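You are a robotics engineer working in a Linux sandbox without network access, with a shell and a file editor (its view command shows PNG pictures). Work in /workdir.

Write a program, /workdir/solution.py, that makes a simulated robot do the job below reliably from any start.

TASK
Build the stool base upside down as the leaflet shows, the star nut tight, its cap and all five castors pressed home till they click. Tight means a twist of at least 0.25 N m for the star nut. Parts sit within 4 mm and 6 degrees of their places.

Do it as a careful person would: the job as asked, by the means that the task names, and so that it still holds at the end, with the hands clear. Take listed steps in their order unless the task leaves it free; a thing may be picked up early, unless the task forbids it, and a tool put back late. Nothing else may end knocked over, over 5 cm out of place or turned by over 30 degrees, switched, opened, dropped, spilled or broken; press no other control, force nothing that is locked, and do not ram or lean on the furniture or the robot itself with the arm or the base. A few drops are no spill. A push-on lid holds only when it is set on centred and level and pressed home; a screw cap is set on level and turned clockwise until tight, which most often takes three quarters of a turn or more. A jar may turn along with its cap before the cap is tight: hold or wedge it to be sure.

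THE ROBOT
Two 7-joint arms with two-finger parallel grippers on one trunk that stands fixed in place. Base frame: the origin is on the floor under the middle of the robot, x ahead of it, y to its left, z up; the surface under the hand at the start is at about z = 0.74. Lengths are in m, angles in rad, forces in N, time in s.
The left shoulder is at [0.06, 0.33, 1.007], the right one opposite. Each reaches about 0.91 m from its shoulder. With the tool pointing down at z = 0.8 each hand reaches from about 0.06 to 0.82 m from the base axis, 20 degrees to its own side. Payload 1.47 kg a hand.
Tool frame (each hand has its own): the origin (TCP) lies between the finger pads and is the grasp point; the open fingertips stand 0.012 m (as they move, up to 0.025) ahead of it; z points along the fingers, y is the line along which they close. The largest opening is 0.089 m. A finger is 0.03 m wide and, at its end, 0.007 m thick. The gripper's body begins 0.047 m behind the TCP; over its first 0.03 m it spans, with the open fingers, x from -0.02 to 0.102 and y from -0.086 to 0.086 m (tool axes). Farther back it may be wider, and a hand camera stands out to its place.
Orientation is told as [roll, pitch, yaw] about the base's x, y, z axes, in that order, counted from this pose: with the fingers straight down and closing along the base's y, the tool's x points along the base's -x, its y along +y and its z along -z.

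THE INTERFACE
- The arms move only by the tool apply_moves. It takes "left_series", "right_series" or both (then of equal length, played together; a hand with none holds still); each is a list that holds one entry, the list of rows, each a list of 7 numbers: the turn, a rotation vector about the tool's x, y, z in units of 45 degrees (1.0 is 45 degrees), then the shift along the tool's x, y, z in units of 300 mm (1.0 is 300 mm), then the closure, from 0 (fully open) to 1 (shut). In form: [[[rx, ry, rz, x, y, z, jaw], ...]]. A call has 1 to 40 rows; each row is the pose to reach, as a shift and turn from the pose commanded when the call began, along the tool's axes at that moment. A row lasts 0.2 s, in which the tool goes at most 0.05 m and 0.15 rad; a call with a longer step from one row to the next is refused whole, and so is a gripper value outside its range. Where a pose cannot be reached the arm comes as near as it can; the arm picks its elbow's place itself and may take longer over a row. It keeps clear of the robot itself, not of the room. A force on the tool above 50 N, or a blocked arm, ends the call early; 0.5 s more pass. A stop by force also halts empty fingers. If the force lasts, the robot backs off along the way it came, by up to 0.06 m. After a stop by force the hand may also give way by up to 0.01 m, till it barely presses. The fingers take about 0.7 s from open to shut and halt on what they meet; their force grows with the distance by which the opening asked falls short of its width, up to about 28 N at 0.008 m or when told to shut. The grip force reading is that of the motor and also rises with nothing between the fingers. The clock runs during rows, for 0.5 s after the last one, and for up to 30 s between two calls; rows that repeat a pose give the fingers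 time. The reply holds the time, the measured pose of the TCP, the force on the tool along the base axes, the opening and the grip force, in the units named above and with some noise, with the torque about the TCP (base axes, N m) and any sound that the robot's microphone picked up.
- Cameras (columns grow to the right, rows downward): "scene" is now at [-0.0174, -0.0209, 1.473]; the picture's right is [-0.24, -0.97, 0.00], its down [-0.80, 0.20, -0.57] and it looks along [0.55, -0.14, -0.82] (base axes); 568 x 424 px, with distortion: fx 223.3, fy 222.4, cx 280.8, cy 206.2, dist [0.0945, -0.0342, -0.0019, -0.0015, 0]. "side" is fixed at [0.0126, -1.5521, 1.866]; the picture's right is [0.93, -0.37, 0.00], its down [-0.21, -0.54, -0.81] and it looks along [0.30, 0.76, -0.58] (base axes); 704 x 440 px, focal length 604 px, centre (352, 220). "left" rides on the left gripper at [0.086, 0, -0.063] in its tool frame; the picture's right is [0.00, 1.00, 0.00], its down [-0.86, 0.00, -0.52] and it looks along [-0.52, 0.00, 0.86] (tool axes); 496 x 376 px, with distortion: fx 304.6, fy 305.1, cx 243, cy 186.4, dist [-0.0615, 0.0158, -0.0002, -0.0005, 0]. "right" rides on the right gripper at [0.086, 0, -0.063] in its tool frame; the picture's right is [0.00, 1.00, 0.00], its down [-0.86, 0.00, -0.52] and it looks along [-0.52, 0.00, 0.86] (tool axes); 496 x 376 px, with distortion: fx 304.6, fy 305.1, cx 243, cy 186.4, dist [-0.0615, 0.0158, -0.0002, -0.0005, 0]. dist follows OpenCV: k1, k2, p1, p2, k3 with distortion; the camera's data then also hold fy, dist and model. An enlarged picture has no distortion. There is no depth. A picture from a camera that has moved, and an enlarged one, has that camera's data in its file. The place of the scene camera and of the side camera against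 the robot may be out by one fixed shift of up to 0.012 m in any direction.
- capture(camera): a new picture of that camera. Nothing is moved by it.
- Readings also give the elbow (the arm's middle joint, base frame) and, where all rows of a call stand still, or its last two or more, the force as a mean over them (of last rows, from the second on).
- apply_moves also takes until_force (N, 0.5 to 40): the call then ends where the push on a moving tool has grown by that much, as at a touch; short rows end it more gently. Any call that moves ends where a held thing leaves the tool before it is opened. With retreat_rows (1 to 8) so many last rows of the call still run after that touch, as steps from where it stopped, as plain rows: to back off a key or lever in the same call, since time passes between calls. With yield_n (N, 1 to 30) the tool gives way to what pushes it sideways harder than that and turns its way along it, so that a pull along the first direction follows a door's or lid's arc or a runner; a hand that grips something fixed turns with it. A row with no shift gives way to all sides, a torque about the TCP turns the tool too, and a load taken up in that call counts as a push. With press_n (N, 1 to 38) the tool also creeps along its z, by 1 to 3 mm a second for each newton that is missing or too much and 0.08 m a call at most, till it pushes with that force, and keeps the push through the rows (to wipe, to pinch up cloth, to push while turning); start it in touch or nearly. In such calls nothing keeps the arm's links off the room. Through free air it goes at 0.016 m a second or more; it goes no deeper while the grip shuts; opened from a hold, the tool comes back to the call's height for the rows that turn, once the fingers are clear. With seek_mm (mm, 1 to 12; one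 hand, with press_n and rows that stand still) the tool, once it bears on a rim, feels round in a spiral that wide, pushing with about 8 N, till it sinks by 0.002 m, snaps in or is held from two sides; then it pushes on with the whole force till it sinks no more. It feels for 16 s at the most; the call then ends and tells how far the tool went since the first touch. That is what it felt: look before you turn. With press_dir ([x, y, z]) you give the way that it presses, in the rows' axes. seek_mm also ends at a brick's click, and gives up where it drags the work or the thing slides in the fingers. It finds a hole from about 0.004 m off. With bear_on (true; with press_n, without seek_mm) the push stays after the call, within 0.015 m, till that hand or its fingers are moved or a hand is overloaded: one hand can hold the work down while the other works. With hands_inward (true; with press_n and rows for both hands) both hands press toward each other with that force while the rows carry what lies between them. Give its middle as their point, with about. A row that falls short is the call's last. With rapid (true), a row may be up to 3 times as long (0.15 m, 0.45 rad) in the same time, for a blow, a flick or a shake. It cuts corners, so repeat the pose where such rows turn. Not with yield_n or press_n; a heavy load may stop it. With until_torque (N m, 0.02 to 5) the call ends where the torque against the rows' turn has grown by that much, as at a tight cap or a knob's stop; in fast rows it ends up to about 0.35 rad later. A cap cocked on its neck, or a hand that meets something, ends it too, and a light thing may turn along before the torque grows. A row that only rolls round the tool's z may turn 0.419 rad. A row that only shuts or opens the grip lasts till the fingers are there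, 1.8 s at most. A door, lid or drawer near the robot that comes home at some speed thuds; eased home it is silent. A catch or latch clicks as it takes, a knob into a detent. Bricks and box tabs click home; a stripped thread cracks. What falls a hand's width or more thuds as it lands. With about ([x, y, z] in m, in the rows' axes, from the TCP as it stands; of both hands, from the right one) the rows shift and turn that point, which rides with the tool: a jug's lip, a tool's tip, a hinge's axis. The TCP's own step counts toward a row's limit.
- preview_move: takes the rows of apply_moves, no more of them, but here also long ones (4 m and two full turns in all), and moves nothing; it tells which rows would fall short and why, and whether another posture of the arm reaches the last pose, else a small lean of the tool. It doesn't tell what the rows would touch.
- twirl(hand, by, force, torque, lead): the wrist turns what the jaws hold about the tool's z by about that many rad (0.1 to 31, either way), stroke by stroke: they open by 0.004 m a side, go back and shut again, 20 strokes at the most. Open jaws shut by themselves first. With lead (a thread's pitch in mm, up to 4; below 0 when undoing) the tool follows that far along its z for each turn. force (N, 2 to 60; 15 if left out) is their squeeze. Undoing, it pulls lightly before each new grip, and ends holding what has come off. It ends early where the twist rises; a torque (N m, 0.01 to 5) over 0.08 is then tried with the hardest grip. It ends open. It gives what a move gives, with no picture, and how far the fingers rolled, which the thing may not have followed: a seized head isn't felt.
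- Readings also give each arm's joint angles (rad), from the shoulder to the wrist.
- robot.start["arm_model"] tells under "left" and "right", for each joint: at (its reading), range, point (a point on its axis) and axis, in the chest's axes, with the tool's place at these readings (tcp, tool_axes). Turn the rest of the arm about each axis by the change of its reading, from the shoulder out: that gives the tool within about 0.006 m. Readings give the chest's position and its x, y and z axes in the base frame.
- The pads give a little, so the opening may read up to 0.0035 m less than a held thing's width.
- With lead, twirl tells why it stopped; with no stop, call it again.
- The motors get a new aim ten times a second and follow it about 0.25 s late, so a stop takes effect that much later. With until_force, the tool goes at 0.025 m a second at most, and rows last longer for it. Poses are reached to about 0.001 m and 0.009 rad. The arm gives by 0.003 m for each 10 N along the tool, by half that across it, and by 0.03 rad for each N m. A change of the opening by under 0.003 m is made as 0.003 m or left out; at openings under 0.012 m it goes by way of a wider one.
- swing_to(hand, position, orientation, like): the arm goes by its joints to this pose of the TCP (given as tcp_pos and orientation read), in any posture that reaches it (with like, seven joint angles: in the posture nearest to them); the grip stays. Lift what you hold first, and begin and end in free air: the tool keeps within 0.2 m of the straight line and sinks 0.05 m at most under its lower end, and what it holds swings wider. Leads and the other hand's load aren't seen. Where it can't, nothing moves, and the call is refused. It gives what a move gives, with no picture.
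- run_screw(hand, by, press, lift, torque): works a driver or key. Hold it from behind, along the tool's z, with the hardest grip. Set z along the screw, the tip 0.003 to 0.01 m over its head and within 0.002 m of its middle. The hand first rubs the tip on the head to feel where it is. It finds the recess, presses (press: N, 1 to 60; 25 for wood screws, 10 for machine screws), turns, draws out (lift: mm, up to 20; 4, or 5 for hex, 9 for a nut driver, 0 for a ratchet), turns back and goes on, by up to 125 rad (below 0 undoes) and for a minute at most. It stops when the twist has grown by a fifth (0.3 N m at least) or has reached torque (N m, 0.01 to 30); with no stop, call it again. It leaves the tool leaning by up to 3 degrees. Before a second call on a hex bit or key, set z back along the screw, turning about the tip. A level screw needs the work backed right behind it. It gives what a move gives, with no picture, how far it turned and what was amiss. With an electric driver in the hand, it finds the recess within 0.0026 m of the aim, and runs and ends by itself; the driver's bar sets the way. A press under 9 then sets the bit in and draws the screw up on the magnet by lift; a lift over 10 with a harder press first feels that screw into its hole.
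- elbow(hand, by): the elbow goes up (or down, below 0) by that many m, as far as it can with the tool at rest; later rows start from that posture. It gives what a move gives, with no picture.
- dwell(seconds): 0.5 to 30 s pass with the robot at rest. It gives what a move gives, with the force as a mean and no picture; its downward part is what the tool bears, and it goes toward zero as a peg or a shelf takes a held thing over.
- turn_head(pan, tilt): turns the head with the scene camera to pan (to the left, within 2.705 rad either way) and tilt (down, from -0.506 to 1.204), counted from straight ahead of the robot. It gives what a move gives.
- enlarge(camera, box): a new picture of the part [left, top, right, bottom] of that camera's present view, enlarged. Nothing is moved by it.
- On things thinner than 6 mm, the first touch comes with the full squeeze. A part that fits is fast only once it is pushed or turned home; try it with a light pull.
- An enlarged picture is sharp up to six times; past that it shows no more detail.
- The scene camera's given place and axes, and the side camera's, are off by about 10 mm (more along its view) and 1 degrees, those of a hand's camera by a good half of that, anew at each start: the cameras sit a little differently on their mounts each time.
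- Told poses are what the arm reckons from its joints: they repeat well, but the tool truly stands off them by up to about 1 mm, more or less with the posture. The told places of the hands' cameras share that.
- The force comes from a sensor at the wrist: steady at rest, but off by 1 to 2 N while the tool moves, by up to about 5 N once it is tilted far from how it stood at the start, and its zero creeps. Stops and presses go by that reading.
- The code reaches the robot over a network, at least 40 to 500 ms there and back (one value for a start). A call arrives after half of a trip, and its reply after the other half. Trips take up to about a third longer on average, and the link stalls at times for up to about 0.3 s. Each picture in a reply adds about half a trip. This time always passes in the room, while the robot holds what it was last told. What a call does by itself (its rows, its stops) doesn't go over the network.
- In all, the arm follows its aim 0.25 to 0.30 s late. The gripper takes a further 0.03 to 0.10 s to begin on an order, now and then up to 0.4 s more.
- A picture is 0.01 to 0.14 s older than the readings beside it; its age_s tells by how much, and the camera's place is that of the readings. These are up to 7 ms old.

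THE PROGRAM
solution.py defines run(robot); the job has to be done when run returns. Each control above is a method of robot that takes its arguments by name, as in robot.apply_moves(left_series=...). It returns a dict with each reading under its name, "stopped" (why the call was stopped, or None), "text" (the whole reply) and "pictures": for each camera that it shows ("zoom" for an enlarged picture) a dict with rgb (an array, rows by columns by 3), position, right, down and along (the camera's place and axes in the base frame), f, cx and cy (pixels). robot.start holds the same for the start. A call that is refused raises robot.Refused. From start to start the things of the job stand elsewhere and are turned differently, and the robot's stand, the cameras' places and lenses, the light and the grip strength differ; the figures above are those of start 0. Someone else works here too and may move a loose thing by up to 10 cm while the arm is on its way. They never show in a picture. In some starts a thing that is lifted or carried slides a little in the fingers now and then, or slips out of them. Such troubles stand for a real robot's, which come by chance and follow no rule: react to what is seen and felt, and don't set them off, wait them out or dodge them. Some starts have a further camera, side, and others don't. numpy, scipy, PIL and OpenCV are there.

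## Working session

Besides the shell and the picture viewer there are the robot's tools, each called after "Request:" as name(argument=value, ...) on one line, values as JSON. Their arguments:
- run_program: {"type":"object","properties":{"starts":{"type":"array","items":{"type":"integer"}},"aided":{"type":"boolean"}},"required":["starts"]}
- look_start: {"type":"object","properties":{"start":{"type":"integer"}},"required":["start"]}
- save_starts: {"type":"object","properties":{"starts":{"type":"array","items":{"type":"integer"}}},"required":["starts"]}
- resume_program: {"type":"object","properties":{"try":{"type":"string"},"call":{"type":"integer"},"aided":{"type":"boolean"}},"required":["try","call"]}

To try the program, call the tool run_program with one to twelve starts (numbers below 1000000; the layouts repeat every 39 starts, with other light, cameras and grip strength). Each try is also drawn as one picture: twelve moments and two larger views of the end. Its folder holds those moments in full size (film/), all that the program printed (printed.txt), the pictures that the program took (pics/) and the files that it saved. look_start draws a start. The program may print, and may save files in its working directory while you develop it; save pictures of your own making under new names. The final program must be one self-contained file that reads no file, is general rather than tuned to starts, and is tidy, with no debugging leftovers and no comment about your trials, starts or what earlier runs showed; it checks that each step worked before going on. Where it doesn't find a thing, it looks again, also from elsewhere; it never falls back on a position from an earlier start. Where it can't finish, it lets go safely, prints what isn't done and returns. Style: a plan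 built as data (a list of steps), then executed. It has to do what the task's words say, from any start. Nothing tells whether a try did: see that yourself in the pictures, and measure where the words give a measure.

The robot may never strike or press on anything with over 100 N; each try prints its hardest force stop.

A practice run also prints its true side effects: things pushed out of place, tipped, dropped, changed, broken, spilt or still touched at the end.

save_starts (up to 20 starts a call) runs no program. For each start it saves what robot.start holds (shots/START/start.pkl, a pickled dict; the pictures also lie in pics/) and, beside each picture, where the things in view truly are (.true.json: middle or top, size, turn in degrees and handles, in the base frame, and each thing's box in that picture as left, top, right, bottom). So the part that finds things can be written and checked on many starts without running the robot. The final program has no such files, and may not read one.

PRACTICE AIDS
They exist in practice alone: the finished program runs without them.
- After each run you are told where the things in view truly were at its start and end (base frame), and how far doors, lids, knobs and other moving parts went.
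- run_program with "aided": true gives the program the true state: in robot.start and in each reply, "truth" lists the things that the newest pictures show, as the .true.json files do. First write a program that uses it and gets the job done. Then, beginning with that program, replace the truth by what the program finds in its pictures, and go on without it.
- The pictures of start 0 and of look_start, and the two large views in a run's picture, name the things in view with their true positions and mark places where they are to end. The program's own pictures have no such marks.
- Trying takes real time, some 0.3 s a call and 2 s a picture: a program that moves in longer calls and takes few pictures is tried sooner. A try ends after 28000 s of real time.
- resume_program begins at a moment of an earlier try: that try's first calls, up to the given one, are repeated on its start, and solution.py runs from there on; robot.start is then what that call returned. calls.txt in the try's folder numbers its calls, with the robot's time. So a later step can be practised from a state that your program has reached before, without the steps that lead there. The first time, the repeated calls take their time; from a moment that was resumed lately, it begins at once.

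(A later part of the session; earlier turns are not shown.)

```bash
cd /workdir/dev; cat src/10_head.py src/40_arms.py src/50_plan.py
```

```text
"""Builds the stool base upside down: legs, clamp plate, washer, star nut, cap, castors.

The hand cameras survey the bench and are calibrated on the hub.  Every part is located by fitting the
edges of its model to pictures, on the bench and again in the fingers.  The job is a list of steps
(PLAN); each step is checked before the next one begins.  Lengths are in metres unless marked as mm.
"""
import itertools
from contextlib import suppress
from dataclasses import dataclass, field, replace
from functools import cached_property, lru_cache

import cv2
import numpy as np
from scipy.optimize import least_squares
from scipy.spatial import ConvexHull
from scipy.spatial.transform import Rotation

MM = 0.001
DEG = np.pi / 180
HANDS = ("left", "right")
X, Y, Z = np.eye(3)


class Trouble(Exception):
    """A step did not work as planned."""


class Refusal(Trouble):
    """The robot refused a call, and nothing moved."""


# ---------------------------------------------------------------------------------------------- poses


def turn(axis, angle=1.0):
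    """The pose that turns about an axis through the origin."""
    pose = np.eye(4)
    pose[:3, :3] = cv2.Rodrigues(np.asarray(axis, float) * angle)[0]
    return pose


def shift(x=0.0, y=0.0, z=0.0):
    pose = np.eye(4)
    pose[:3, 3] = x, y, z
    return pose


def frame(origin, x, y, z):
    pose = np.eye(4)
    pose[:3] = np.column_stack([x, y, z, origin])
    return pose


def inv(pose):
    return np.linalg.inv(pose)


def carry(pose, points):
    """The points as moved by a pose."""
    return np.asarray(points) @ pose[:3, :3].T + pose[:3, 3]


def length(vectors):
    return np.linalg.norm(vectors, axis=-1)


def unit(vectors):
    return vectors / (length(vectors)[..., None] + 1e-12)


def rotvec(pose):
    return Rotation.from_matrix(pose[..., :3, :3]).as_rotvec()


def heading(vector):
    return np.arctan2(vector[1], vector[0])


def wrap(angle, period=2 * np.pi):
    return (angle + period / 2) % period - period / 2


def tilt_of(pose):
    """The angle between a pose's z and straight up."""
    return np.arccos(np.clip(pose[2, 2], -1, 1))


def lifted(pose, height):
    return shift(z=height) @ pose


def way_out(tools):
    """The direction in which fingers leave what lies between them: as near to straight up as their pads allow."""
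    return unit(Z - tools[..., :3, 1] * tools[..., 2:3, 1])


def backed(tool, distance):
    return shift(*distance * way_out(tool)) @ tool


def apart(a, b):
    return length(a[:3, 3] - b[:3, 3])


def swing(source, target):
    """The shortest turn that takes one direction to another."""
    axis = np.cross(source, target)
    if length(axis) < 1e-9:
        axis = np.cross(source, [0.36, 0.48, 0.8])
    return turn(unit(axis), np.arccos(np.clip(np.dot(source, target), -1, 1)))


def turned_at(pose, rotation, point):
    """The pose after a turn about a point, both given in the base frame."""
    return shift(*point) @ rotation @ shift(*-np.asarray(point)) @ pose


def nudged(pose, step):
    """The pose after a small shift and turn along its own axes."""
    return pose @ shift(*step[:3]) @ turn(step[3:])


def difference(a, b):
    """The shift and turn, along the axes of pose a, that lead to pose b."""
    step = inv(a) @ b
    return np.concatenate([step[:3, 3], rotvec(step)])


# ----------------------------------------------------------------------------------------------- arms

FINGERS_DOWN = turn(Y, np.pi)
EASY_POSTURE = np.array([0.5, 0.3, -0.15, 1.5, 0.0, 1.2, 0.0])
POSTURE_WEIGHT = np.array([0.0, 0.0, 1.0, 0.0, 0.25, 0.0, 0.0])


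class Chain:
    """The joints of one arm; works on many postures at once."""

    def __init__(self, start, hand):
        model = start["arm_model"][hand]
        chest = frame(start["chest position"], *np.array(start["chest axes"]))
        self.zero = np.array(model["at"])
        self.low, self.high = np.array(model["range"]).T
        self.points = carry(chest, model["point"])
        self.axes = unit(np.array(model["axis"]) @ chest[:3, :3].T)
        self.tool = chest @ frame(model["tcp"], *np.array(model["tool_axes"]))
        self.tool[:3, :3] = Rotation.from_matrix(self.tool[:3, :3]).as_matrix()

    def forward(self, joints):
        """Tool poses, and a point and the direction of each joint's axis."""
        poses = np.tile(np.eye(4), (len(joints), 1, 1))
        points, axes = [], []
        for point, axis, angles in zip(self.points, self.axes, (joints - self.zero).T):
            points.append(poses[:, :3, :3] @ point + poses[:, :3, 3])
            axes.append(poses[:, :3, :3] @ axis)
            link = np.tile(np.eye(4), (len(joints), 1, 1))
            link[:, :3, :3] = Rotation.from_rotvec(angles[:, None] * axis).as_matrix()
            link[:, :3, 3] = point - link[:, :3, :3] @ point
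            poses = poses @ link
        return poses @ self.tool, np.stack(points, 1), np.stack(axes, 1)

    def links(self, joints):
        """Points along the forearm and the wrist in each posture."""
        _, points, _ = self.forward(joints)
        shares = np.linspace(0, 1, 5)[:, None]
        return np.concatenate([points[:, None, a] * (1 - shares) + points[:, None, b] * shares
                               for a, b in ((3, 5), (5, 6))], 1)

    def off_other_shoulder(self, joints):
        return length(self.links(joints) - self.points[0] * [1, -1, 1]).min(1)

    def descend(self, goals, joints, rounds, margin):
        """Damped least squares from the given postures; tells which of them arrive."""
        for k in range(rounds + 1):
            poses, points, axes = self.forward(joints)
            error = np.hstack([goals[:, :3, 3] - poses[:, :3, 3],
                               0.25 * rotvec(goals[:, :3, :3] @ poses[:, :3, :3].transpose(0, 2, 1))])
            if k == rounds:
                return joints, length(error) < 1.5 * MM
            jacobian = np.concatenate([np.cross(axes, poses[:, None, :3, 3] - points), 0.25 * axes], 2)
            if 2 * k > rounds:      # joints that have run into their stops are left there
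                jacobian *= (np.minimum(joints - self.low, self.high - joints) > margin + 1e-6)[..., None]
            ease = 0.3 * POSTURE_WEIGHT * (EASY_POSTURE - joints) * (k < rounds - 5)
            error -= np.einsum("nji,nj->ni", jacobian, ease)
            square = jacobian.transpose(0, 2, 1) @ jacobian + 4e-4 * np.eye(6)
            step = ease + (jacobian @ np.linalg.solve(square, error[..., None]))[..., 0]
            step *= np.minimum(1, 0.6 / (np.abs(step).max(1, keepdims=True) + 1e-9))
            joints = np.clip(joints + step, self.low + margin, self.high - margin)

    def solve(self, goals):
        """The easiest posture for each goal, and its strain (infinite where it is out of reach)."""
        goals = np.asarray(goals)
        seeds = np.tile(EASY_POSTURE, (3 * len(goals), 1))
        seeds[:, 6] = np.tile([-2.1, 0.0, 2.1], len(goals))
        joints, arrived = self.descend(np.repeat(goals, 3, 0), seeds, 24, 0.12)
        strain = np.where(arrived, self.strain(joints), np.inf).reshape(-1, 3)
        best = np.arange(len(goals)), strain.argmin(1)
        return joints.reshape(-1, 3, 7)[best], strain[best]

    def strain(self, joints):
        """Grows near the joints' stops, and with the arm stretched, twisted, crossed, bent back or at the trunk."""
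        room = np.minimum(joints - self.low, self.high - joints)
        cramped = (np.clip(1 - room / 0.5, 0, 1) ** 2).sum(1)
        stretched = np.clip(1 - (joints[:, 3] - 0.4) / 0.6, 0, 2) ** 2
        twisted = (POSTURE_WEIGHT * (joints - EASY_POSTURE) ** 2).sum(1)
        hugged = np.clip((0.36 - length(self.forward(joints)[1][:, 5, :2])) / 0.1, 0, 2) ** 2
        bent_back = np.clip((0.3 - joints[:, 5]) / 0.5, 0, 1)
        crossed = np.clip((0.29 - self.off_other_shoulder(joints)) / 0.06, 0, 2) ** 2
        return cramped + 2 * stretched + 0.3 * twisted + 3 * hugged + bent_back + 2 * crossed


# ------------------------------------------------------------------------------------------- planning

SLOTS = [turn(Z, 72 * DEG * k) @ shift(0.120) for k in range(5)]
STACK = {"plate": 38 * MM, "washer": 51 * MM, "nut": 53.5 * MM, "cap": 68.5 * MM}
SOCKET = np.array([75, 0, 30]) * MM
STEM_ROOT = np.array([17, 0, -33]) * MM
# The point with which each part enters the assembly, and how far it then sinks.
MOUTH = {"leg": np.array([-80, 0, 7]) * MM, "castor": np.array([17, 0, -53]) * MM, **dict.fromkeys(STACK, np.zeros(3))}
ENTRY = {"leg": 31 * MM, "castor": 20 * MM, **{name: 76 * MM - height for name, height in STACK.items()}}
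PUSH_FITS = ("cap", "castor")
TURNING_HAND = Shape([drum(112, 0, 420)])       # the space that a hand sweeps as it turns the nut
SAFE_MARGIN = 0.12          # loads are carried and set down this far inside the bench's edge, where they can be
MOST_LEAN = 62 * DEG        # of the fingers, from straight down
SHORT_DROP = 7 * MM         # a thing that is set down tilted may fall this far, as the fingers meet the bench first
WASHER_DROP = 0.01          # the fingertips reach under the washer, so it is let go up to this high over its seat


def spun_like(place, pose, pivot):
    """A place, turned about the upright line through a pivot so that it heads like a pose."""
    return turned_at(place, turn(Z, rotvec(pose @ inv(place))[2]), carry(place, pivot))


def places_for(name, bench):
    """The poses, in the hub's frame, that the next part of a kind may take."""
    fitted = bench.fitted(name)
    if name == "leg":
        return [slot for slot in SLOTS if all(apart(slot, leg.place) > 0.05 for leg in fitted)]
    if name == "castor":
        sockets = [carry(leg.place, SOCKET) for leg in bench.all("leg")]
        return [shift(*socket) @ turn(Z, yaw) @ shift(*-STEM_ROOT) for socket in sockets
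                for yaw in np.arange(0, 360, 20) * DEG
                if all(length(carry(castor.place, STEM_ROOT) - socket) > 0.05 for castor in fitted)]
    return [shift(z=STACK[name]) @ turn(Z, yaw) for yaw in np.arange(0, 360, 20) * DEG]


def home_place(thing):
    """The place of a fitted part once it is all the way down."""
    name, mouth = thing.name, MOUTH[thing.name]
    height = {"leg": 0.0, "castor": SOCKET[2] - STEM_ROOT[2], **STACK}[name] + mouth[2]
    return lifted(thing.place, height - carry(thing.place, mouth)[2])


def pinches(thing):
    """Ways to pinch a thing, in its frame and in mm: middle, closing line, width, points of contact, cost."""
    def patch(u, us, v, vs):
        return np.array([a * u + b * v for a in us for b in vs])

    name, up = thing.name, thing.pose[2, :3]
    if name == "leg":
        found = []
        for x in (-40, -28, -15, 0, 15, 30, 42):
            width, height, cost, along = 29 - 0.063 * x, 31.3 - 0.0965 * x, abs(x + 20) / 50, range(-14, 15, 4)
            found += [([x, 0, height - 5.8 if up[2] > 0 else 7], Y, width, patch(X, along, Z, range(-8, 6, 2)), cost),
                      ([x, 11 * np.sign(up[1]), height / 2], Z, height, patch(X, along, Y, range(-3, 4)), cost)]
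        return found
    if name == "castor":
        found = [([0, 0, 0], Y, 47, patch(X, range(-12, 13, 4), Z, range(-12, 13, 4)), 0.2)] * int(abs(up[1]) < 0.7)
        for angle in np.arange(0, 180, 15) * DEG:
            line = turn(Y, angle)[:3, 0]
            for offset in (0, 8 * np.sign(up[1])):
                found.append(([0, offset, 0], line, 51, patch(Y, np.arange(-21, 22, 3) - offset, X, [0]),
                              0.02 * abs(offset)))
        return found + [([17, 0, -43], line, 10, patch(Z, range(-8, 9, 2), X, [0]), 5.0) for line in (X, Y)]
    width, low, high = {"hub": (10, 50, 75), "plate": (40, 3, 13), "washer": (30, 0, 2), "nut": (42, 6, 14),
                        "cap": (18, 0, 8.7)}[name]
    contact = patch(Z, np.linspace(low - high, high - low, 9) / 2, X, [0])
    if name == "nut":
        found = []
        for lobe, across in (turn(Z, a)[:3, :2].T for a in np.arange(0, 360, 72) * DEG):
            found += [(1.1 * lobe + 10 * Z, lobe, width, patch(Z, range(-4, 5), across, [-9, 9]), 0.0),
                      (4.5 * lobe + 9.5 * Z, across, width + 1, patch(Z, range(-4, 5), lobe, [-1, 1]), 2.5)]
        return found
    level = heading(np.cross(up, Z)) if abs(up[2]) < 0.99 else 0.0
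    return [([0, 0, (low + high) / 2], turn(Z, level + a)[:3, 0], width, contact, 0.0)
            for a in np.arange(0, 180, 20) * DEG]


@dataclass
class Grasp:
    tool: np.ndarray        # the tool's pose in the thing's frame
    width: float
    opening: float
    cost: float


def hand_poses(thing, middle, line, width, contact):
    """Tool poses, in a thing's frame, that lay the pads on a pinch; their costs, and which are much alike."""
    up = thing.pose[2, :3]
    down = unit(line * (line @ up) - up)
    if thing.kind.period < 360 and abs(up[2]) > 0.7:
        down = -np.sign(up[2]) * Z
    tools, costs, sorts = [], [], []
    leans = (15, 30, 38) if thing.name == "nut" else (15, 30, 45, 55)
    for sign, lean in itertools.product((1, -1), (0, *np.outer(leans, (1, -1)).ravel())):
        axes = frame(np.multiply(middle, MM), np.cross(sign * line, down), sign * line, down) @ turn(Y, lean * DEG)
        local = contact @ axes[:3, :3]
        sides = (0, 6, -6, 9, -9, 12, -12) if lean else (0,)
        for depth, side in itertools.product((0, 1, 2, 3.5, 5, 8, 12, 17), sides):
            held = ((local[:, 2] < depth - 0.5) & (np.abs(local[:, 0] + side) < 14.5)).mean()
            if held > (0.2 if thing.name == "washer" else 0.35) and depth < local[:, 2].max() + 7:
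                tools.append(axes @ shift(-side * MM, 0, depth * MM - finger_reach(width * MM)))
                costs.append(2 * (1 - held) + 0.02 * abs(side) + 0.4 / (depth + 1))
                sorts.append((sign, lean, depth, side) if thing.name == "cap" else (sign, lean))
    return np.array(tools), np.array(costs), sorts


def grasps(thing, terrain):
    """The grasps of a thing that are clear of it and of all else, also on the hand's way to them."""
    found, own = [], Terrain(Bench(0.0))
    for middle, line, width, contact, cost in pinches(thing):
        slope = abs(line @ thing.pose[2, :3])
        if slope > 0.73:
            continue
        tools, costs, sorts = hand_poses(thing, middle, line, width, contact)
        if not len(tools):
            continue
        poses = thing.pose @ tools
        squared = turned_at(thing.pose, swing(way_out(poses[0]), Z), thing.middle)
        own.maps[0] = relief([(thing.kind.shape, squared)], 0.0)
        best, openings = np.full(len(tools), np.inf), np.zeros(len(tools))
        for spare, extra in ((14, 0.0), (7, 0.5)):
            gaps = (width + 5) * MM, (width + spare) * MM
            fingers = np.vstack([points for gap in gaps for points in hand_points(round(gap / MM))])
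            crowding = extra + terrain.crowding(poses, gaps)
            if slope > 0.1:
                crowding = np.maximum(crowding, terrain.crowding(shift(*0.025 * way_out(poses[0])) @ poses, gaps))
            crowding[own.headroom(squared @ tools, fingers, (0,))[0] < 0.5 * MM] = np.inf
            openings[crowding < best] = gaps[1]
            best = np.minimum(best, crowding)
        costs, taken = costs + best + cost + 3 * slope + shunning(poses, terrain.bad_grips, 0.025), set()
        for k in np.argsort(costs):
            if np.isfinite(costs[k]) and sorts[k] not in taken:
                taken.add(sorts[k])
                found.append(Grasp(tools[k], width * MM, openings[k], costs[k]))
    return found


def rolled(options, leg, terrain):
    """Grasps over a leg's edges, for where it lies too far off for the hand to stand square over it."""
    found = [Grasp(turned_at(grasp.tool, turn(X, roll * DEG), carry(grasp.tool, [0, 0, 0.015])),
                   grasp.width + 0.14 * abs(roll) * MM, grasp.width + 26 * MM, grasp.cost + abs(roll) / 8)
             for grasp in options for roll in (10, -10, 17, -17, 24, -24)]
    return [grasp for grasp in found
            if np.isfinite(terrain.crowding([leg.pose @ grasp.tool], (grasp.width + 5 * MM, grasp.opening))[0])]


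def lean_of(tools):
    """The angle between the fingers and straight down."""
    return np.arccos(np.clip(-tools[..., 2, 2], -1, 1))


def fitting_cost(name, grasp):
    """How ill a grasp suits the fitting of a part; infinite where it will not do."""
    lean = lean_of(grasp.tool)
    if name == "leg":
        slot_off_view = np.arccos(unit(carry(inv(grasp.tool @ CAMERA_MOUNT), [-0.085, 0, 0]))[2]) - 26 * DEG
        unfit = lean > 35 * DEG or grasp.tool[0, 0] > 0 or slot_off_view > 15 * DEG
        return np.inf if unfit else 2 * lean + 5 * max(slot_off_view, 0)
    if name == "castor":
        sight = unit(carry(grasp.tool, CAMERA_MOUNT[:3, 3]) - MOUTH[name])
        beside_stem = MOUTH[name] + 6 * MM * unit(sight * [1, 1, 0]) + 8 * MM * Z
        hidden = np.isfinite(CASTOR.entry(beside_stem[None], sight[None], -1 * MM)[0]) or sight[2] < 0.2
        return np.inf if lean > 62 * DEG or hidden or grasp.width < 0.02 else 1.2 * lean + 3 * abs(grasp.tool[2, 1])
    if name == "cap" and carry(grasp.tool, hand_points(18)[0])[:, 2].min() < 1.5 * MM:
        return np.inf
    return np.inf if lean > {"nut": 1, "cap": 17}.get(name, 32) * DEG else 3 * lean


@dataclass
class Transfer:
    arm: Arm
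    thing: Thing
    grasp: Grasp
    goal: int       # index into the goals that were offered
    cost: float


def plan_transfer(arms, thing, goals, terrain, fitting, goal_costs=0.0):
    """The best hand, grasp and goal for taking a thing to one of some poses, or None."""
    if not len(goals):
        return None
    options = [replace(grasp, cost=grasp.cost + (fitting_cost(thing.name, grasp) if fitting else 0))
               for grasp in grasps(thing, terrain)]
    options = [grasp for grasp in options if np.isfinite(grasp.cost)]
    goals = shift(z=WASHER_DROP * (thing.name == "washer")) @ np.asarray(goals)
    best = best_transfer(arms, thing, options, goals, goal_costs, terrain)
    if best is None and thing.name == "leg" and not fitting:
        return best_transfer(arms, thing, rolled(options, thing, terrain), goals, goal_costs, terrain)
    return best


def best_transfer(arms, thing, options, goals, goal_costs, terrain):
    best = None
    for arm in arms if options else []:
        picks = thing.pose @ np.array([grasp.tool for grasp in options])
        costs = arm.reach(picks, terrain, CRUISE)[1] + [grasp.cost for grasp in options] + 0.6 * lean_of(picks)
        pairs = []
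        for k in np.argsort(costs):
            if np.isinf(costs[k]) or len({pair[1] for pair in pairs}) == 40:
                break
            places = goals @ options[k].tool
            usable = np.flatnonzero(lean_of(places) < MOST_LEAN + 8 * DEG * (thing.name == "nut"))[:300]
            if len(usable):
                gaps = options[k].width, options[k].width + 8 * MM
                total = costs[k] + (0.6 * lean_of(places) + goal_costs)[usable] + terrain.crowding(places[usable], gaps)
                pairs += [(cost, k, goal) for cost, goal in zip(total, usable) if np.isfinite(cost)]
        pairs.sort()
        for start in range(0, min(len(pairs), 600), 150):
            batch = pairs[start:start + 150]
            if best and batch[0][0] >= best.cost:
                break
            strains = arm.reach([goals[goal] @ options[k].tool for _, k, goal in batch], terrain, CRUISE)[1]
            for (cost, k, goal), strain in zip(batch, strains):
                if cost + strain < (best.cost if best else np.inf):
                    best = Transfer(arm, thing, options[k], goal, cost + strain)
    return best


def plan_tightening(bench, arms):
    """The hand that is to turn the nut and the side of its camera; the leg that the other holds, and how."""
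    hub, terrain = bench.hub.pose, Terrain(bench)
    holds = []
    for leg in bench.all("leg"):
        around = Terrain(bench, leg, extra=[(TURNING_HAND, hub)])
        holds += [(leg, grasp) for grasp in grasps(leg, around) if grasp.tool[0, 3] > 0.025]
    yaws = np.arange(0, 360, 30) * DEG
    choices = []
    for turner, holder in (arms, arms[::-1]) if holds else []:
        joints, strain = turner.reach([tool_at(hub[:3, 3] + 0.085 * Z, yaw) for yaw in yaws], terrain, 0.05)
        postures, costs = holder.reach([leg.pose @ grasp.tool for leg, grasp in holds], terrain, CRUISE)
        turning = turner.chain.links(joints)[strain.argmin()]
        between = length(holder.chain.links(postures)[:, :, None] - turning).min((1, 2))
        costs += strain.min() + 30 * np.clip(0.26 - between, 0, 1)
        costs += [grasp.cost + lean_of(grasp.tool) for _, grasp in holds]
        choices.append((costs.min(), turner, yaws[strain.argmin()], *holds[costs.argmin()]))
        debug("tightening", turner.name, costs.min(), between[costs.argmin()], lean_of(choices[-1][-1].tool) / DEG)
    cost, *choice = min(choices, key=lambda item: item[0], default=(np.inf,))
    if np.isinf(cost):
        raise Trouble("there is no way to hold the base and turn the nut")
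    return choice


def star_points():
    """Points along the finished base, in the hub's frame, and the room that each needs round it."""
    radii = np.array([60, 75, 90, 105, 120, 135, 150, 165, 180, 195])
    rooms = np.array([24, 36, 38, 38, 38, 30, 22, 20, 20, 22])
    points = np.vstack([[0, 0, 0], *fivefold([np.outer(radii, X)])])
    return points * MM, np.concatenate([[68], np.tile(rooms, 5)]) * MM


def in_the_way(bench, pose, hub_only=False):
    """The loose parts that lie where a base with its hub in this pose is to be built."""
    points, rooms = star_points()
    count = 1 if hub_only else None

    def hinders(thing):
        if (room_in(~footprint([thing.body]))[cells(carry(pose, points[:count]))] < rooms[:count] - 5 * MM).any():
            return True
        hemmed_in = not hub_only and thing.name != "leg" and length((thing.middle - pose[:3, 3])[:2]) < 0.22
        return hemmed_in and not grasps(thing, Terrain(Bench(bench.level), extra=finished_base(pose)))

    return [thing for thing in bench.things if thing.free and thing.name != "hub" and hinders(thing)]


def choose_site(bench, arms):
    """Where to build: on the bench, within reach, off the fixtures, with the least to clear away."""
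    points, rooms = star_points()
    hub = bench.hub.pose
    x, y, yaw = np.mgrid[0.34:0.70:0.01, -0.24:0.24:0.01, 0:72 * DEG:4 * DEG].reshape(3, -1)
    x, y, yaw = np.append(x, hub[0, 3]), np.append(y, hub[1, 3]), np.append(yaw, heading(hub[:3, 0]))
    spots = (x + 1j * y)[:, None] + np.exp(1j * yaw)[:, None] * (points[:, 0] + 1j * points[:, 1])
    index = cells(np.stack([spots.real, spots.imag], -1))
    cost = np.where(np.arange(len(x)) < len(x) - 1, 1.2, 0.0)
    on_top = room_in(bench.top)[index].min(1)
    cost += 100 * np.clip(0.03 - on_top, 0, 1) + 50 * (on_top < 0.012)
    for arm in arms:
        stretch = np.abs(spots - complex(*arm.chain.points[0, :2]))
        cost += 25 * np.clip(stretch[:, 0] - 0.57, 0, 1) + 10 * np.clip(0.3 - stretch.min(1), 0, 1)
    for thing in bench.things:
        if thing is bench.hub:
            continue
        spares = room_in(~footprint([thing.body]))[index] - rooms
        spare, under_hub = spares.min(1), spares[:, 0] < 0
        if thing.kind.loose:
            cost += np.where(under_hub | (thing.name != "leg"), 1.0, 0.3) * (spare < 0)
        else:
            wanted = 0.05 if thing.name == "leaflet" else 0.01
            cost += 50 * (spare < -4 * MM) + 1.0 * np.clip(1 - spare / wanted, 0, 2)
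    best = cost.argmin()
    debug("site", x[best], y[best], yaw[best] / DEG, cost[best], "stay", cost[-1])
    return shift(x[best], y[best], bench.level) @ turn(Z, yaw[best])


def finished_base(site):
    """The bodies of the hub, its legs and the plate as they will stand."""
    return [(HUB, site), (PLATE, lifted(site, STACK["plate"]))] + [(LEG, site @ slot) for slot in SLOTS]


def out_of_reach(arms):
    """How far each cell lies outside the rings in which the hands work with ease."""
    misses = [np.abs(length(GRID - arm.chain.points[0, :2]) - 0.45) for arm in arms]
    return np.clip(np.min(misses, 0) - 0.08, 0, 1)


def step_into_open(bench, arms, thing):
    """The free step that gives a thing on the bare bench most room and easiest reach; zero if none gains much."""
    distances, yaws = np.arange(0, 0.101, 0.005), np.arange(0, 360, 7.5) * DEG + heading(thing.pose[:3, 0])
    steps = distances[:, None] * np.column_stack([np.cos(yaws), np.sin(yaws), 0 * yaws])[:, None]
    skin = carry(thing.pose, skin_of(thing.kind.shape))
    index = cells(skin[::len(skin) // 400 + 1] + steps[:, :, None])
    room, on_top = room_in(~footprint(bench.bodies(thing)))[index], room_in(bench.top)[index].min(-1)
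    overlap = (room == 0).mean(-1)
    blocked = np.maximum.accumulate(overlap > overlap[:, :1] + 0.015, 1)
    merit = (np.minimum(room, 0.03) - 0.3 * out_of_reach(arms)[index]).mean(-1) - 0.04 * distances
    merit -= 0.05 * np.clip(SAFE_MARGIN - on_top, 0, 1) + np.clip(0.04 - on_top, 0, 1) + blocked
    best = np.unravel_index(merit.argmax(), merit.shape)
    return steps[best] * (merit[best] > merit[0, 0] + 0.002 and skin[:, 2].min() < bench.level + 4 * MM)


def spare_places(bench, arms, thing, site):
    """Roomy poses within easy reach in which a thing may be set aside, and their costs: the best way up first."""
    kind = thing.kind
    taken = footprint(bench.bodies(thing))
    if site is not None:
        taken |= footprint(finished_base(site), 0.012) | (length(GRID - site[:2, 3]) < 0.15)
    on_top, stretch = room_in(bench.top), out_of_reach(arms)
    room = np.minimum(room_in(~taken), on_top + 0.02) * (on_top > 0.015)
    shoulders = np.array([arm.chain.points[0, :2] for arm in arms])
    merit = np.minimum(room, kind.shape.radius + 0.05) - 0.5 * stretch - 0.05 * length(GRID - thing.middle[:2])
    merit -= 0.2 * np.clip(SAFE_MARGIN - on_top, 0, 1) + (on_top < 0.04)
    spots = []
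    for _ in range(14):
        spots.append(np.unravel_index(merit.argmax(), merit.shape))
        merit[length(GRID - GRID[spots[-1]]) < 0.07] = -np.inf
    spins = [0.0] if kind.period == 360 else np.arange(0, 180, kind.period / 4 or 20) * DEG
    ways = [[turn(X, sign * tilt * DEG) @ turn(Z, spin) for sign in (1, -1) for spin in spins] if tilt else [UPRIGHT]
            for tilt in kind.tilts if tilt == kind.tilts[0] or (tilt + 20) * DEG < tilt_of(thing.pose)]
    for rests in ways + [[thing.pose]]:
        poses, costs = [], []
        for spot, rest, yaw in itertools.product(spots, rests, np.arange(0, 360, 30) * DEG):
            pose = kind.resting(rest, *GRID[spot], bench.level + SHORT_DROP * (rest is not UPRIGHT), yaw)
            spare = room[cells(carry(pose, skin_of(kind.shape)))].min()
            if spare > 0.008:
                outward = unit(GRID[spot] - shoulders[length(shoulders - GRID[spot]).argmin()])
                poses.append(pose)
                costs.append(2.5 * max(1 - spare / 0.05, 0) + 12 * stretch[spot] + 0.8 * pose[:2, 2] @ outward
                             + length(GRID[spot] - thing.middle[:2]))
        if poses:
            yield np.array(poses), np.array(costs)
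```

```bash
cd /workdir/dev; cat src/70_handling.py src/90_run.py
```

```text
# ------------------------------------------------------------------------------------------- handling

FIRM_TIP_PINCH = 29.25 * MM     # the washer creeps out of fingertips that stay further apart


class Handler(Lookout):
    """Picks things up and puts them down."""

    def __init__(self, robot):
        super().__init__(robot)
        self.site = None

    def look_at_load(self, arm):
        view = arm.look(arm.load.middle, arm.load.kind.shape.radius + 0.012)
        self.see_load(arm, view)
        return view

    def close_on(self, arm, thing, grasp):
        """Goes down from over a thing and pinches it."""
        goal = thing.pose @ grasp.tool
        grazing = thing.name == "washer" and carry(grasp.tool, [0, 0, finger_reach(grasp.width)])[2] > 0
        arm.jaw = 1 - (grasp.width + 7 * MM if grazing else grasp.opening) / WIDEST
        arm.glide(backed(goal, FEELING_HEIGHT - 0.01), settle=3)
        if arm.move(goal, 0.005, until_force=6)["stopped"] and apart(arm.pose, goal) > 2.5 * MM:
            raise Trouble(f"the fingers met something on their way down to the {thing.name}")
        if grazing:
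            self.graze(arm, thing, goal)
        arm.set_gap(0.0)
        if abs(arm.gap + 1 * MM - grasp.width) > 5 * MM:
            raise Trouble(f"the fingers did not close on the {thing.name}")

    def graze(self, arm, washer, goal):
        """Pinches a washer with the tips sliding on its ground; again, a little turned, till it sits tight."""
        jaw = arm.jaw
        for attempt in len(self.bench.bad_grips) + np.arange(12):
            roll = turn(washer.pose[:3, 2], wrap(7 * DEG * attempt, 30 * DEG))
            arm.move(turned_at(lifted(goal, 1 * MM), roll, washer.middle), settle=2)
            arm.press(2.5, 6, inward=0)
            arm.set_gap(FIRM_TIP_PINCH - 2 * MM)
            if arm.gap < FIRM_TIP_PINCH:
                break
            arm.set_gap((1 - jaw) * WIDEST)

    def pick(self, plan):
        arm, thing, grasp = plan.arm, plan.thing, plan.grasp
        debug("pick", thing.name, arm.name, "cost", plan.cost, "lean", lean_of(thing.pose @ grasp.tool) / DEG, lean_of(grasp.tool) / DEG, "slope", (thing.pose @ grasp.tool)[2, 1], "open", grasp.opening, carry(inv(grasp.tool), np.zeros(3)))
        arm.open_wide()
        self.travel(arm, backed(thing.pose @ grasp.tool, FEELING_HEIGHT))
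        view = arm.look(thing.middle, thing.kind.shape.radius + 0.012)
        pose, agreement = fit(alone(thing.kind.shape), thing.pose, [view], SHIFTED, self.bench.bodies(thing))
        debug("hover", (difference(thing.pose, pose) * 1000).round(2), agreement)
        debug_fit("hover", [view], [(thing.kind.shape, pose)], self.bench.bodies(thing))
        if agreement < 0.4:
            raise Trouble(f"the {thing.name} is no longer where it was")
        thing.pose = pose
        self.bench.bad_grips.append(pose @ grasp.tool)
        self.close_on(arm, thing, grasp)
        arm.load, arm.hold, arm.source = thing, inv(arm.pose) @ pose, pose
        arm.glide(lifted(arm.pose, 0.035), 0.008)
        self.look_at_load(arm)
        self.bench.bad_grips.pop()
        self.draw_in(arm)

    def draw_in(self, arm):
        """Brings a load that hangs near an edge of the bench further in, just clear of what lies there."""
        spot = arm.load.middle[:2]
        inner = GRID[self.bench.inside(SAFE_MARGIN)]
        step = inner[length(inner - spot).argmin()] - spot
        way = np.array([shift(*share * step) @ arm.pose for share in np.linspace(0, 1, 12)])
        terrain = self.terrain()
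        rise = max(0.0, 0.008 - terrain.headroom(way, arm.bulk(), (10,)).min())
        goal = lifted(way[-1], rise)
        if length(step) > 0.02 and rise < 0.04 and np.isfinite(arm.reach([goal], terrain, CRUISE)[1][0]):
            if rise > 1 * MM:
                arm.glide(lifted(way[0], rise), 0.015, 0)
            arm.glide(goal, 0.02, 0)

    def release(self, arm):
        """Opens the fingers a little, the lower one staying where it is, and draws them away."""
        line = arm.pose[:3, 1]
        on_edge = arm.load is not None and arm.load.name == "leg" and abs(line[2]) > 0.6
        spread = (4 if on_edge else 9) * MM
        arm.load, arm.jaw = None, max(0.0, 1 - (arm.gap + spread) / WIDEST)
        arm.move(shift(*spread / 2 * line * line[2]) @ arm.pose, settle=2)
        if on_edge:     # drawn off level, the upper finger tips the leg the way that it is to fall
            arm.move(shift(*0.016 * unit(way_out(arm.pose) * [1, 1, 0]) + 1 * MM * Z) @ arm.pose, 0.003, 0)
        arm.glide(backed(arm.pose, 0.05), 0.015, 0)

    def set_down(self, arm, goal, anyhow=False):
        """Lowers the load by feel and lets go of it; anyhow, also where it bears on something too early."""
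        thing = arm.load
        goal = grounded(thing.kind.shape, goal, self.bench.level)
        self.travel(arm, lifted(goal @ inv(arm.hold), FEELING_HEIGHT))
        with suppress(Trouble):
            self.look_at_load(arm)
        tool = goal @ inv(arm.hold)
        arm.move(lifted(tool, FEELING_HEIGHT - 0.01), 0.01, 0)
        if not arm.move(lifted(tool, 0.008), 0.005, 0, until_force=4)["stopped"]:
            arm.move(lifted(tool, -0.003), 0.0015, until_force=3)
        if arm.pose[2, 3] - tool[2, 3] > 0.012 and not anyhow:
            self.bench.things.append(Thing(thing.kind, goal))
            raise Trouble(f"the {thing.name} met something on its way down")
        thing.pose, thing.sure = goal, False
        self.release(arm)

    def set_aside(self, thing, useful=None):
        """Moves a thing to a roomy place, the right way up if it can; tells whether there was a way.

        useful tells of a pose whether a thing that lies well already is worth moving there.
        """
        self.make_sure(thing)
        for goals, costs in spare_places(self.bench, self.arms, thing, self.site):
            for _ in range(5):
                plan = plan_transfer(self.arms, thing, goals, self.terrain(thing), False, costs)
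                if plan is None:
                    break
                goal = goals[plan.goal]
                debug("aside", thing.name, thing.middle, "->", carry(goal, thing.kind.middle), tilt_of(goal) / DEG)
                if not (useful and thing.lies_well) or useful(grounded(thing.kind.shape, goal, self.bench.level)):
                    self.pick(plan)
                    self.set_down(plan.arm, goal)
                    return True
                costs = costs + 20 * (length(goals[:, :2, 3] - goal[:2, 3]) < 0.06)
        return False

    def finger_on(self, thing, spot, yaws, gap=0.0, step=np.zeros(3)):
        """Sets fingertips on a spot on top of a thing, free to go on by a step; returns the arm, if one can."""
        tools = np.array([tool_at(spot, yaw, lean * DEG) @ shift(z=-finger_reach(gap))
                          for yaw in yaws for lean in (0, 12, 24)])
        terrain, over = self.terrain(thing), shift(z=0.045) @ tools
        costs = 4 * lean_of(tools) + self.terrain().crowding(over, [gap]) + np.array(
            [arm.reach(over, terrain, 0.03)[1] + arm.reach(shift(*step) @ tools, terrain)[1] for arm in self.arms])
        for share in np.linspace(0, 1, 9) if step.any() else ():
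            costs += 0.1 * terrain.crowding(shift(*share * step) @ tools, [gap])
        if np.isinf(costs.min()):
            return None
        hand, best = np.unravel_index(costs.argmin(), costs.shape)
        arm = self.arms[hand]
        self.travel(arm, over[best])
        arm.set_gap(gap)
        arm.sounds = ""
        if not arm.move(lifted(tools[best], -0.01), 0.003, until_force=3)["stopped"]:
            raise Trouble(f"the fingers did not meet the {thing.name}")
        return arm

    def drag(self, thing):
        """Draws a thing along the bench by its top, to where it has more room; tells whether there was a way."""
        start, whole = thing.middle, step_into_open(self.bench, self.arms, thing)
        top = relief([thing.body], self.bench.level)[length(GRID - start[:2]) < 0.015].max()
        yaws = heading(thing.pose[:3, 0]) + np.outer((1, -1), np.linspace(45, 135, 5)).ravel() * DEG
        for step, lead in itertools.product((whole, whole / 2) if whole.any() else (), (0, 8 * MM)):
            arm = self.finger_on(thing, np.append(start[:2], top) + lead * unit(step), yaws, step=step)
            debug("drag", thing.name, start, step, lead, arm and arm.name)
            if arm:
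                arm.move(shift(*step) @ arm.pose, 0.004, press_n=5, press_dir=(-arm.pose[2, :3]).tolist())
                arm.glide(lifted(arm.pose, 0.04), 0.01)
                thing.pose, thing.sure = shift(*step) @ thing.pose, False
                self.make_sure(thing, arm)
                return True
        return False

    def thin_out(self, thing, distance):
        """Takes a loose neighbour from within this distance of a thing; tells whether there was a way."""
        around = footprint([thing.body], distance)
        neighbours = [other for other in self.bench.things
                      if other.free and other is not thing and (footprint([other.body]) & around).any()]
        return any(self.set_aside(other, lambda pose: not (footprint([(other.kind.shape, pose)]) & around).any())
                   for other in sorted(neighbours, key=lambda other: length(other.middle - thing.middle)))

    def shift_away(self, thing, useful=None):
        """Sets a thing aside, or else makes room round it for the fingers."""
        if not (self.set_aside(thing, useful) or self.thin_out(thing, 0.03) or self.drag(thing)
                or self.thin_out(thing, 0.08)):
            raise Trouble(f"there is no way to take hold of the {thing.name}")

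    def put_back(self, arm):
        """Gets rid of the load, at a roomy place or else where it came from."""
        terrain = self.terrain()
        for goals, costs in spare_places(self.bench, self.arms, arm.load, self.site):
            tools = shift(z=SHORT_DROP) @ goals @ inv(arm.hold)
            usable = np.flatnonzero(lean_of(tools) < MOST_LEAN)[:600]
            if len(usable):
                costs = (costs + lean_of(tools))[usable] + terrain.crowding(tools[usable], (arm.gap, arm.gap + 9 * MM))
                costs += arm.reach(tools[usable], terrain, CRUISE)[1]
                if np.isfinite(costs.min()):
                    return self.set_down(arm, goals[usable[costs.argmin()]], anyhow=True)
        self.set_down(arm, arm.source, anyhow=True)

    def free_hands(self):
        """Lets go of what stands on the bench, lifts both hands and puts down what they carry."""
        for arm in self.arms:
            if not arm.load and arm.jaw == 1:
                arm.set_gap(arm.gap + 9 * MM)
            if arm.pose[2, 3] < self.bench.level + 0.16:
                arm.move((lifted if arm.load else backed)(arm.pose, 0.06), 0.01)
            if not arm.load:
                arm.unwind()
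        for arm in sorted(self.arms, key=lambda arm: arm.pose[2, 3]):
            if not arm.load:
                self.park(arm)
        for arm in self.arms:
            if arm.load:
                self.put_back(arm)


# ----------------------------------------------------------------------------------------------- plan


@dataclass(frozen=True)
class Step:
    title: str
    action: callable        # does the step, or one part of it
    done: callable          # tells whether all of it is done


def all_home(name):
    return lambda job: sum(thing.home for thing in job.bench.fitted(name)) == KINDS[name].count


def fit_one(name):
    return lambda job: job.fit_part(name)


PLAN = [
    Step("find the parts", Job.get_bearings, lambda job: job.calibrated),
    Step("take off what lies on other parts", Job.unstack, lambda job: not job.bench.riders()),
    Step("set the hub where the base has room", Job.make_room, lambda job: bool(job.bench.fitted("hub"))),
    Step("drop the five legs into the hub", fit_one("leg"), all_home("leg")),
    Step("lay the clamp plate over the stud", fit_one("plate"), all_home("plate")),
    Step("lay the washer on the plate", fit_one("washer"), all_home("washer")),
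    Step("set the star nut on the stud", fit_one("nut"), lambda job: bool(job.bench.fitted("nut"))),
    Step("screw the star nut tight", Job.tighten, all_home("nut")),
    Step("press the cap home", fit_one("cap"), all_home("cap")),
    Step("press the five castors home", fit_one("castor"), all_home("castor")),
]
SETBACKS = (Trouble, ValueError, IndexError, cv2.error)     # the last three come of pictures that show too little
MOST_TROUBLES = 7       # in a row
MOST_TIME = 4500        # s


def execute(job):
    """Works through the plan, and takes up again a step that failed."""
    troubles, shaken = 0, False
    while troubles <= MOST_TROUBLES and job.readings["t"] < MOST_TIME:
        step = next((step for step in PLAN if not step.done(job)), None)
        if step is None:
            break
        try:
            if shaken:
                job.recover()
                shaken = False
            else:
                debug_state(job, step.title.replace(" ", "_")[:16])
                step.action(job)
                troubles = 0
        except SETBACKS as trouble:
            print(f"{step.title}: {trouble}")
            debug("TROUBLE", step.title, trouble, "" if isinstance(trouble, Trouble) else __import__("traceback").format_exc())
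            troubles, shaken = troubles + 1, True


def withdraw(job):
    """Leaves both hands empty and clear of the work; a load that finds no place is let down where it is."""
    for attempt in range(4):
        try:
            for arm in job.arms:
                if arm.load and attempt > 1:
                    arm.move(lifted(arm.pose, job.bench.level - arm.pose[2, 3]), 0.01, until_force=4)
                    job.release(arm)
            job.free_hands()
            for arm in job.arms:
                job.park(arm)
            return
        except SETBACKS as trouble:
            print(f"withdrawing: {trouble}")


def run(robot):
    job = debug_start(robot)
    try:
        execute(job)
        left = [step for step in PLAN if not step.done(job)]
        debug_state(job, "end")
        withdraw(job)
        print("not done: " + "; ".join(step.title for step in left) if left else "all steps are done")
    except Exception:
        import traceback; debug(traceback.format_exc()); print(traceback.format_exc()[-500:])
```

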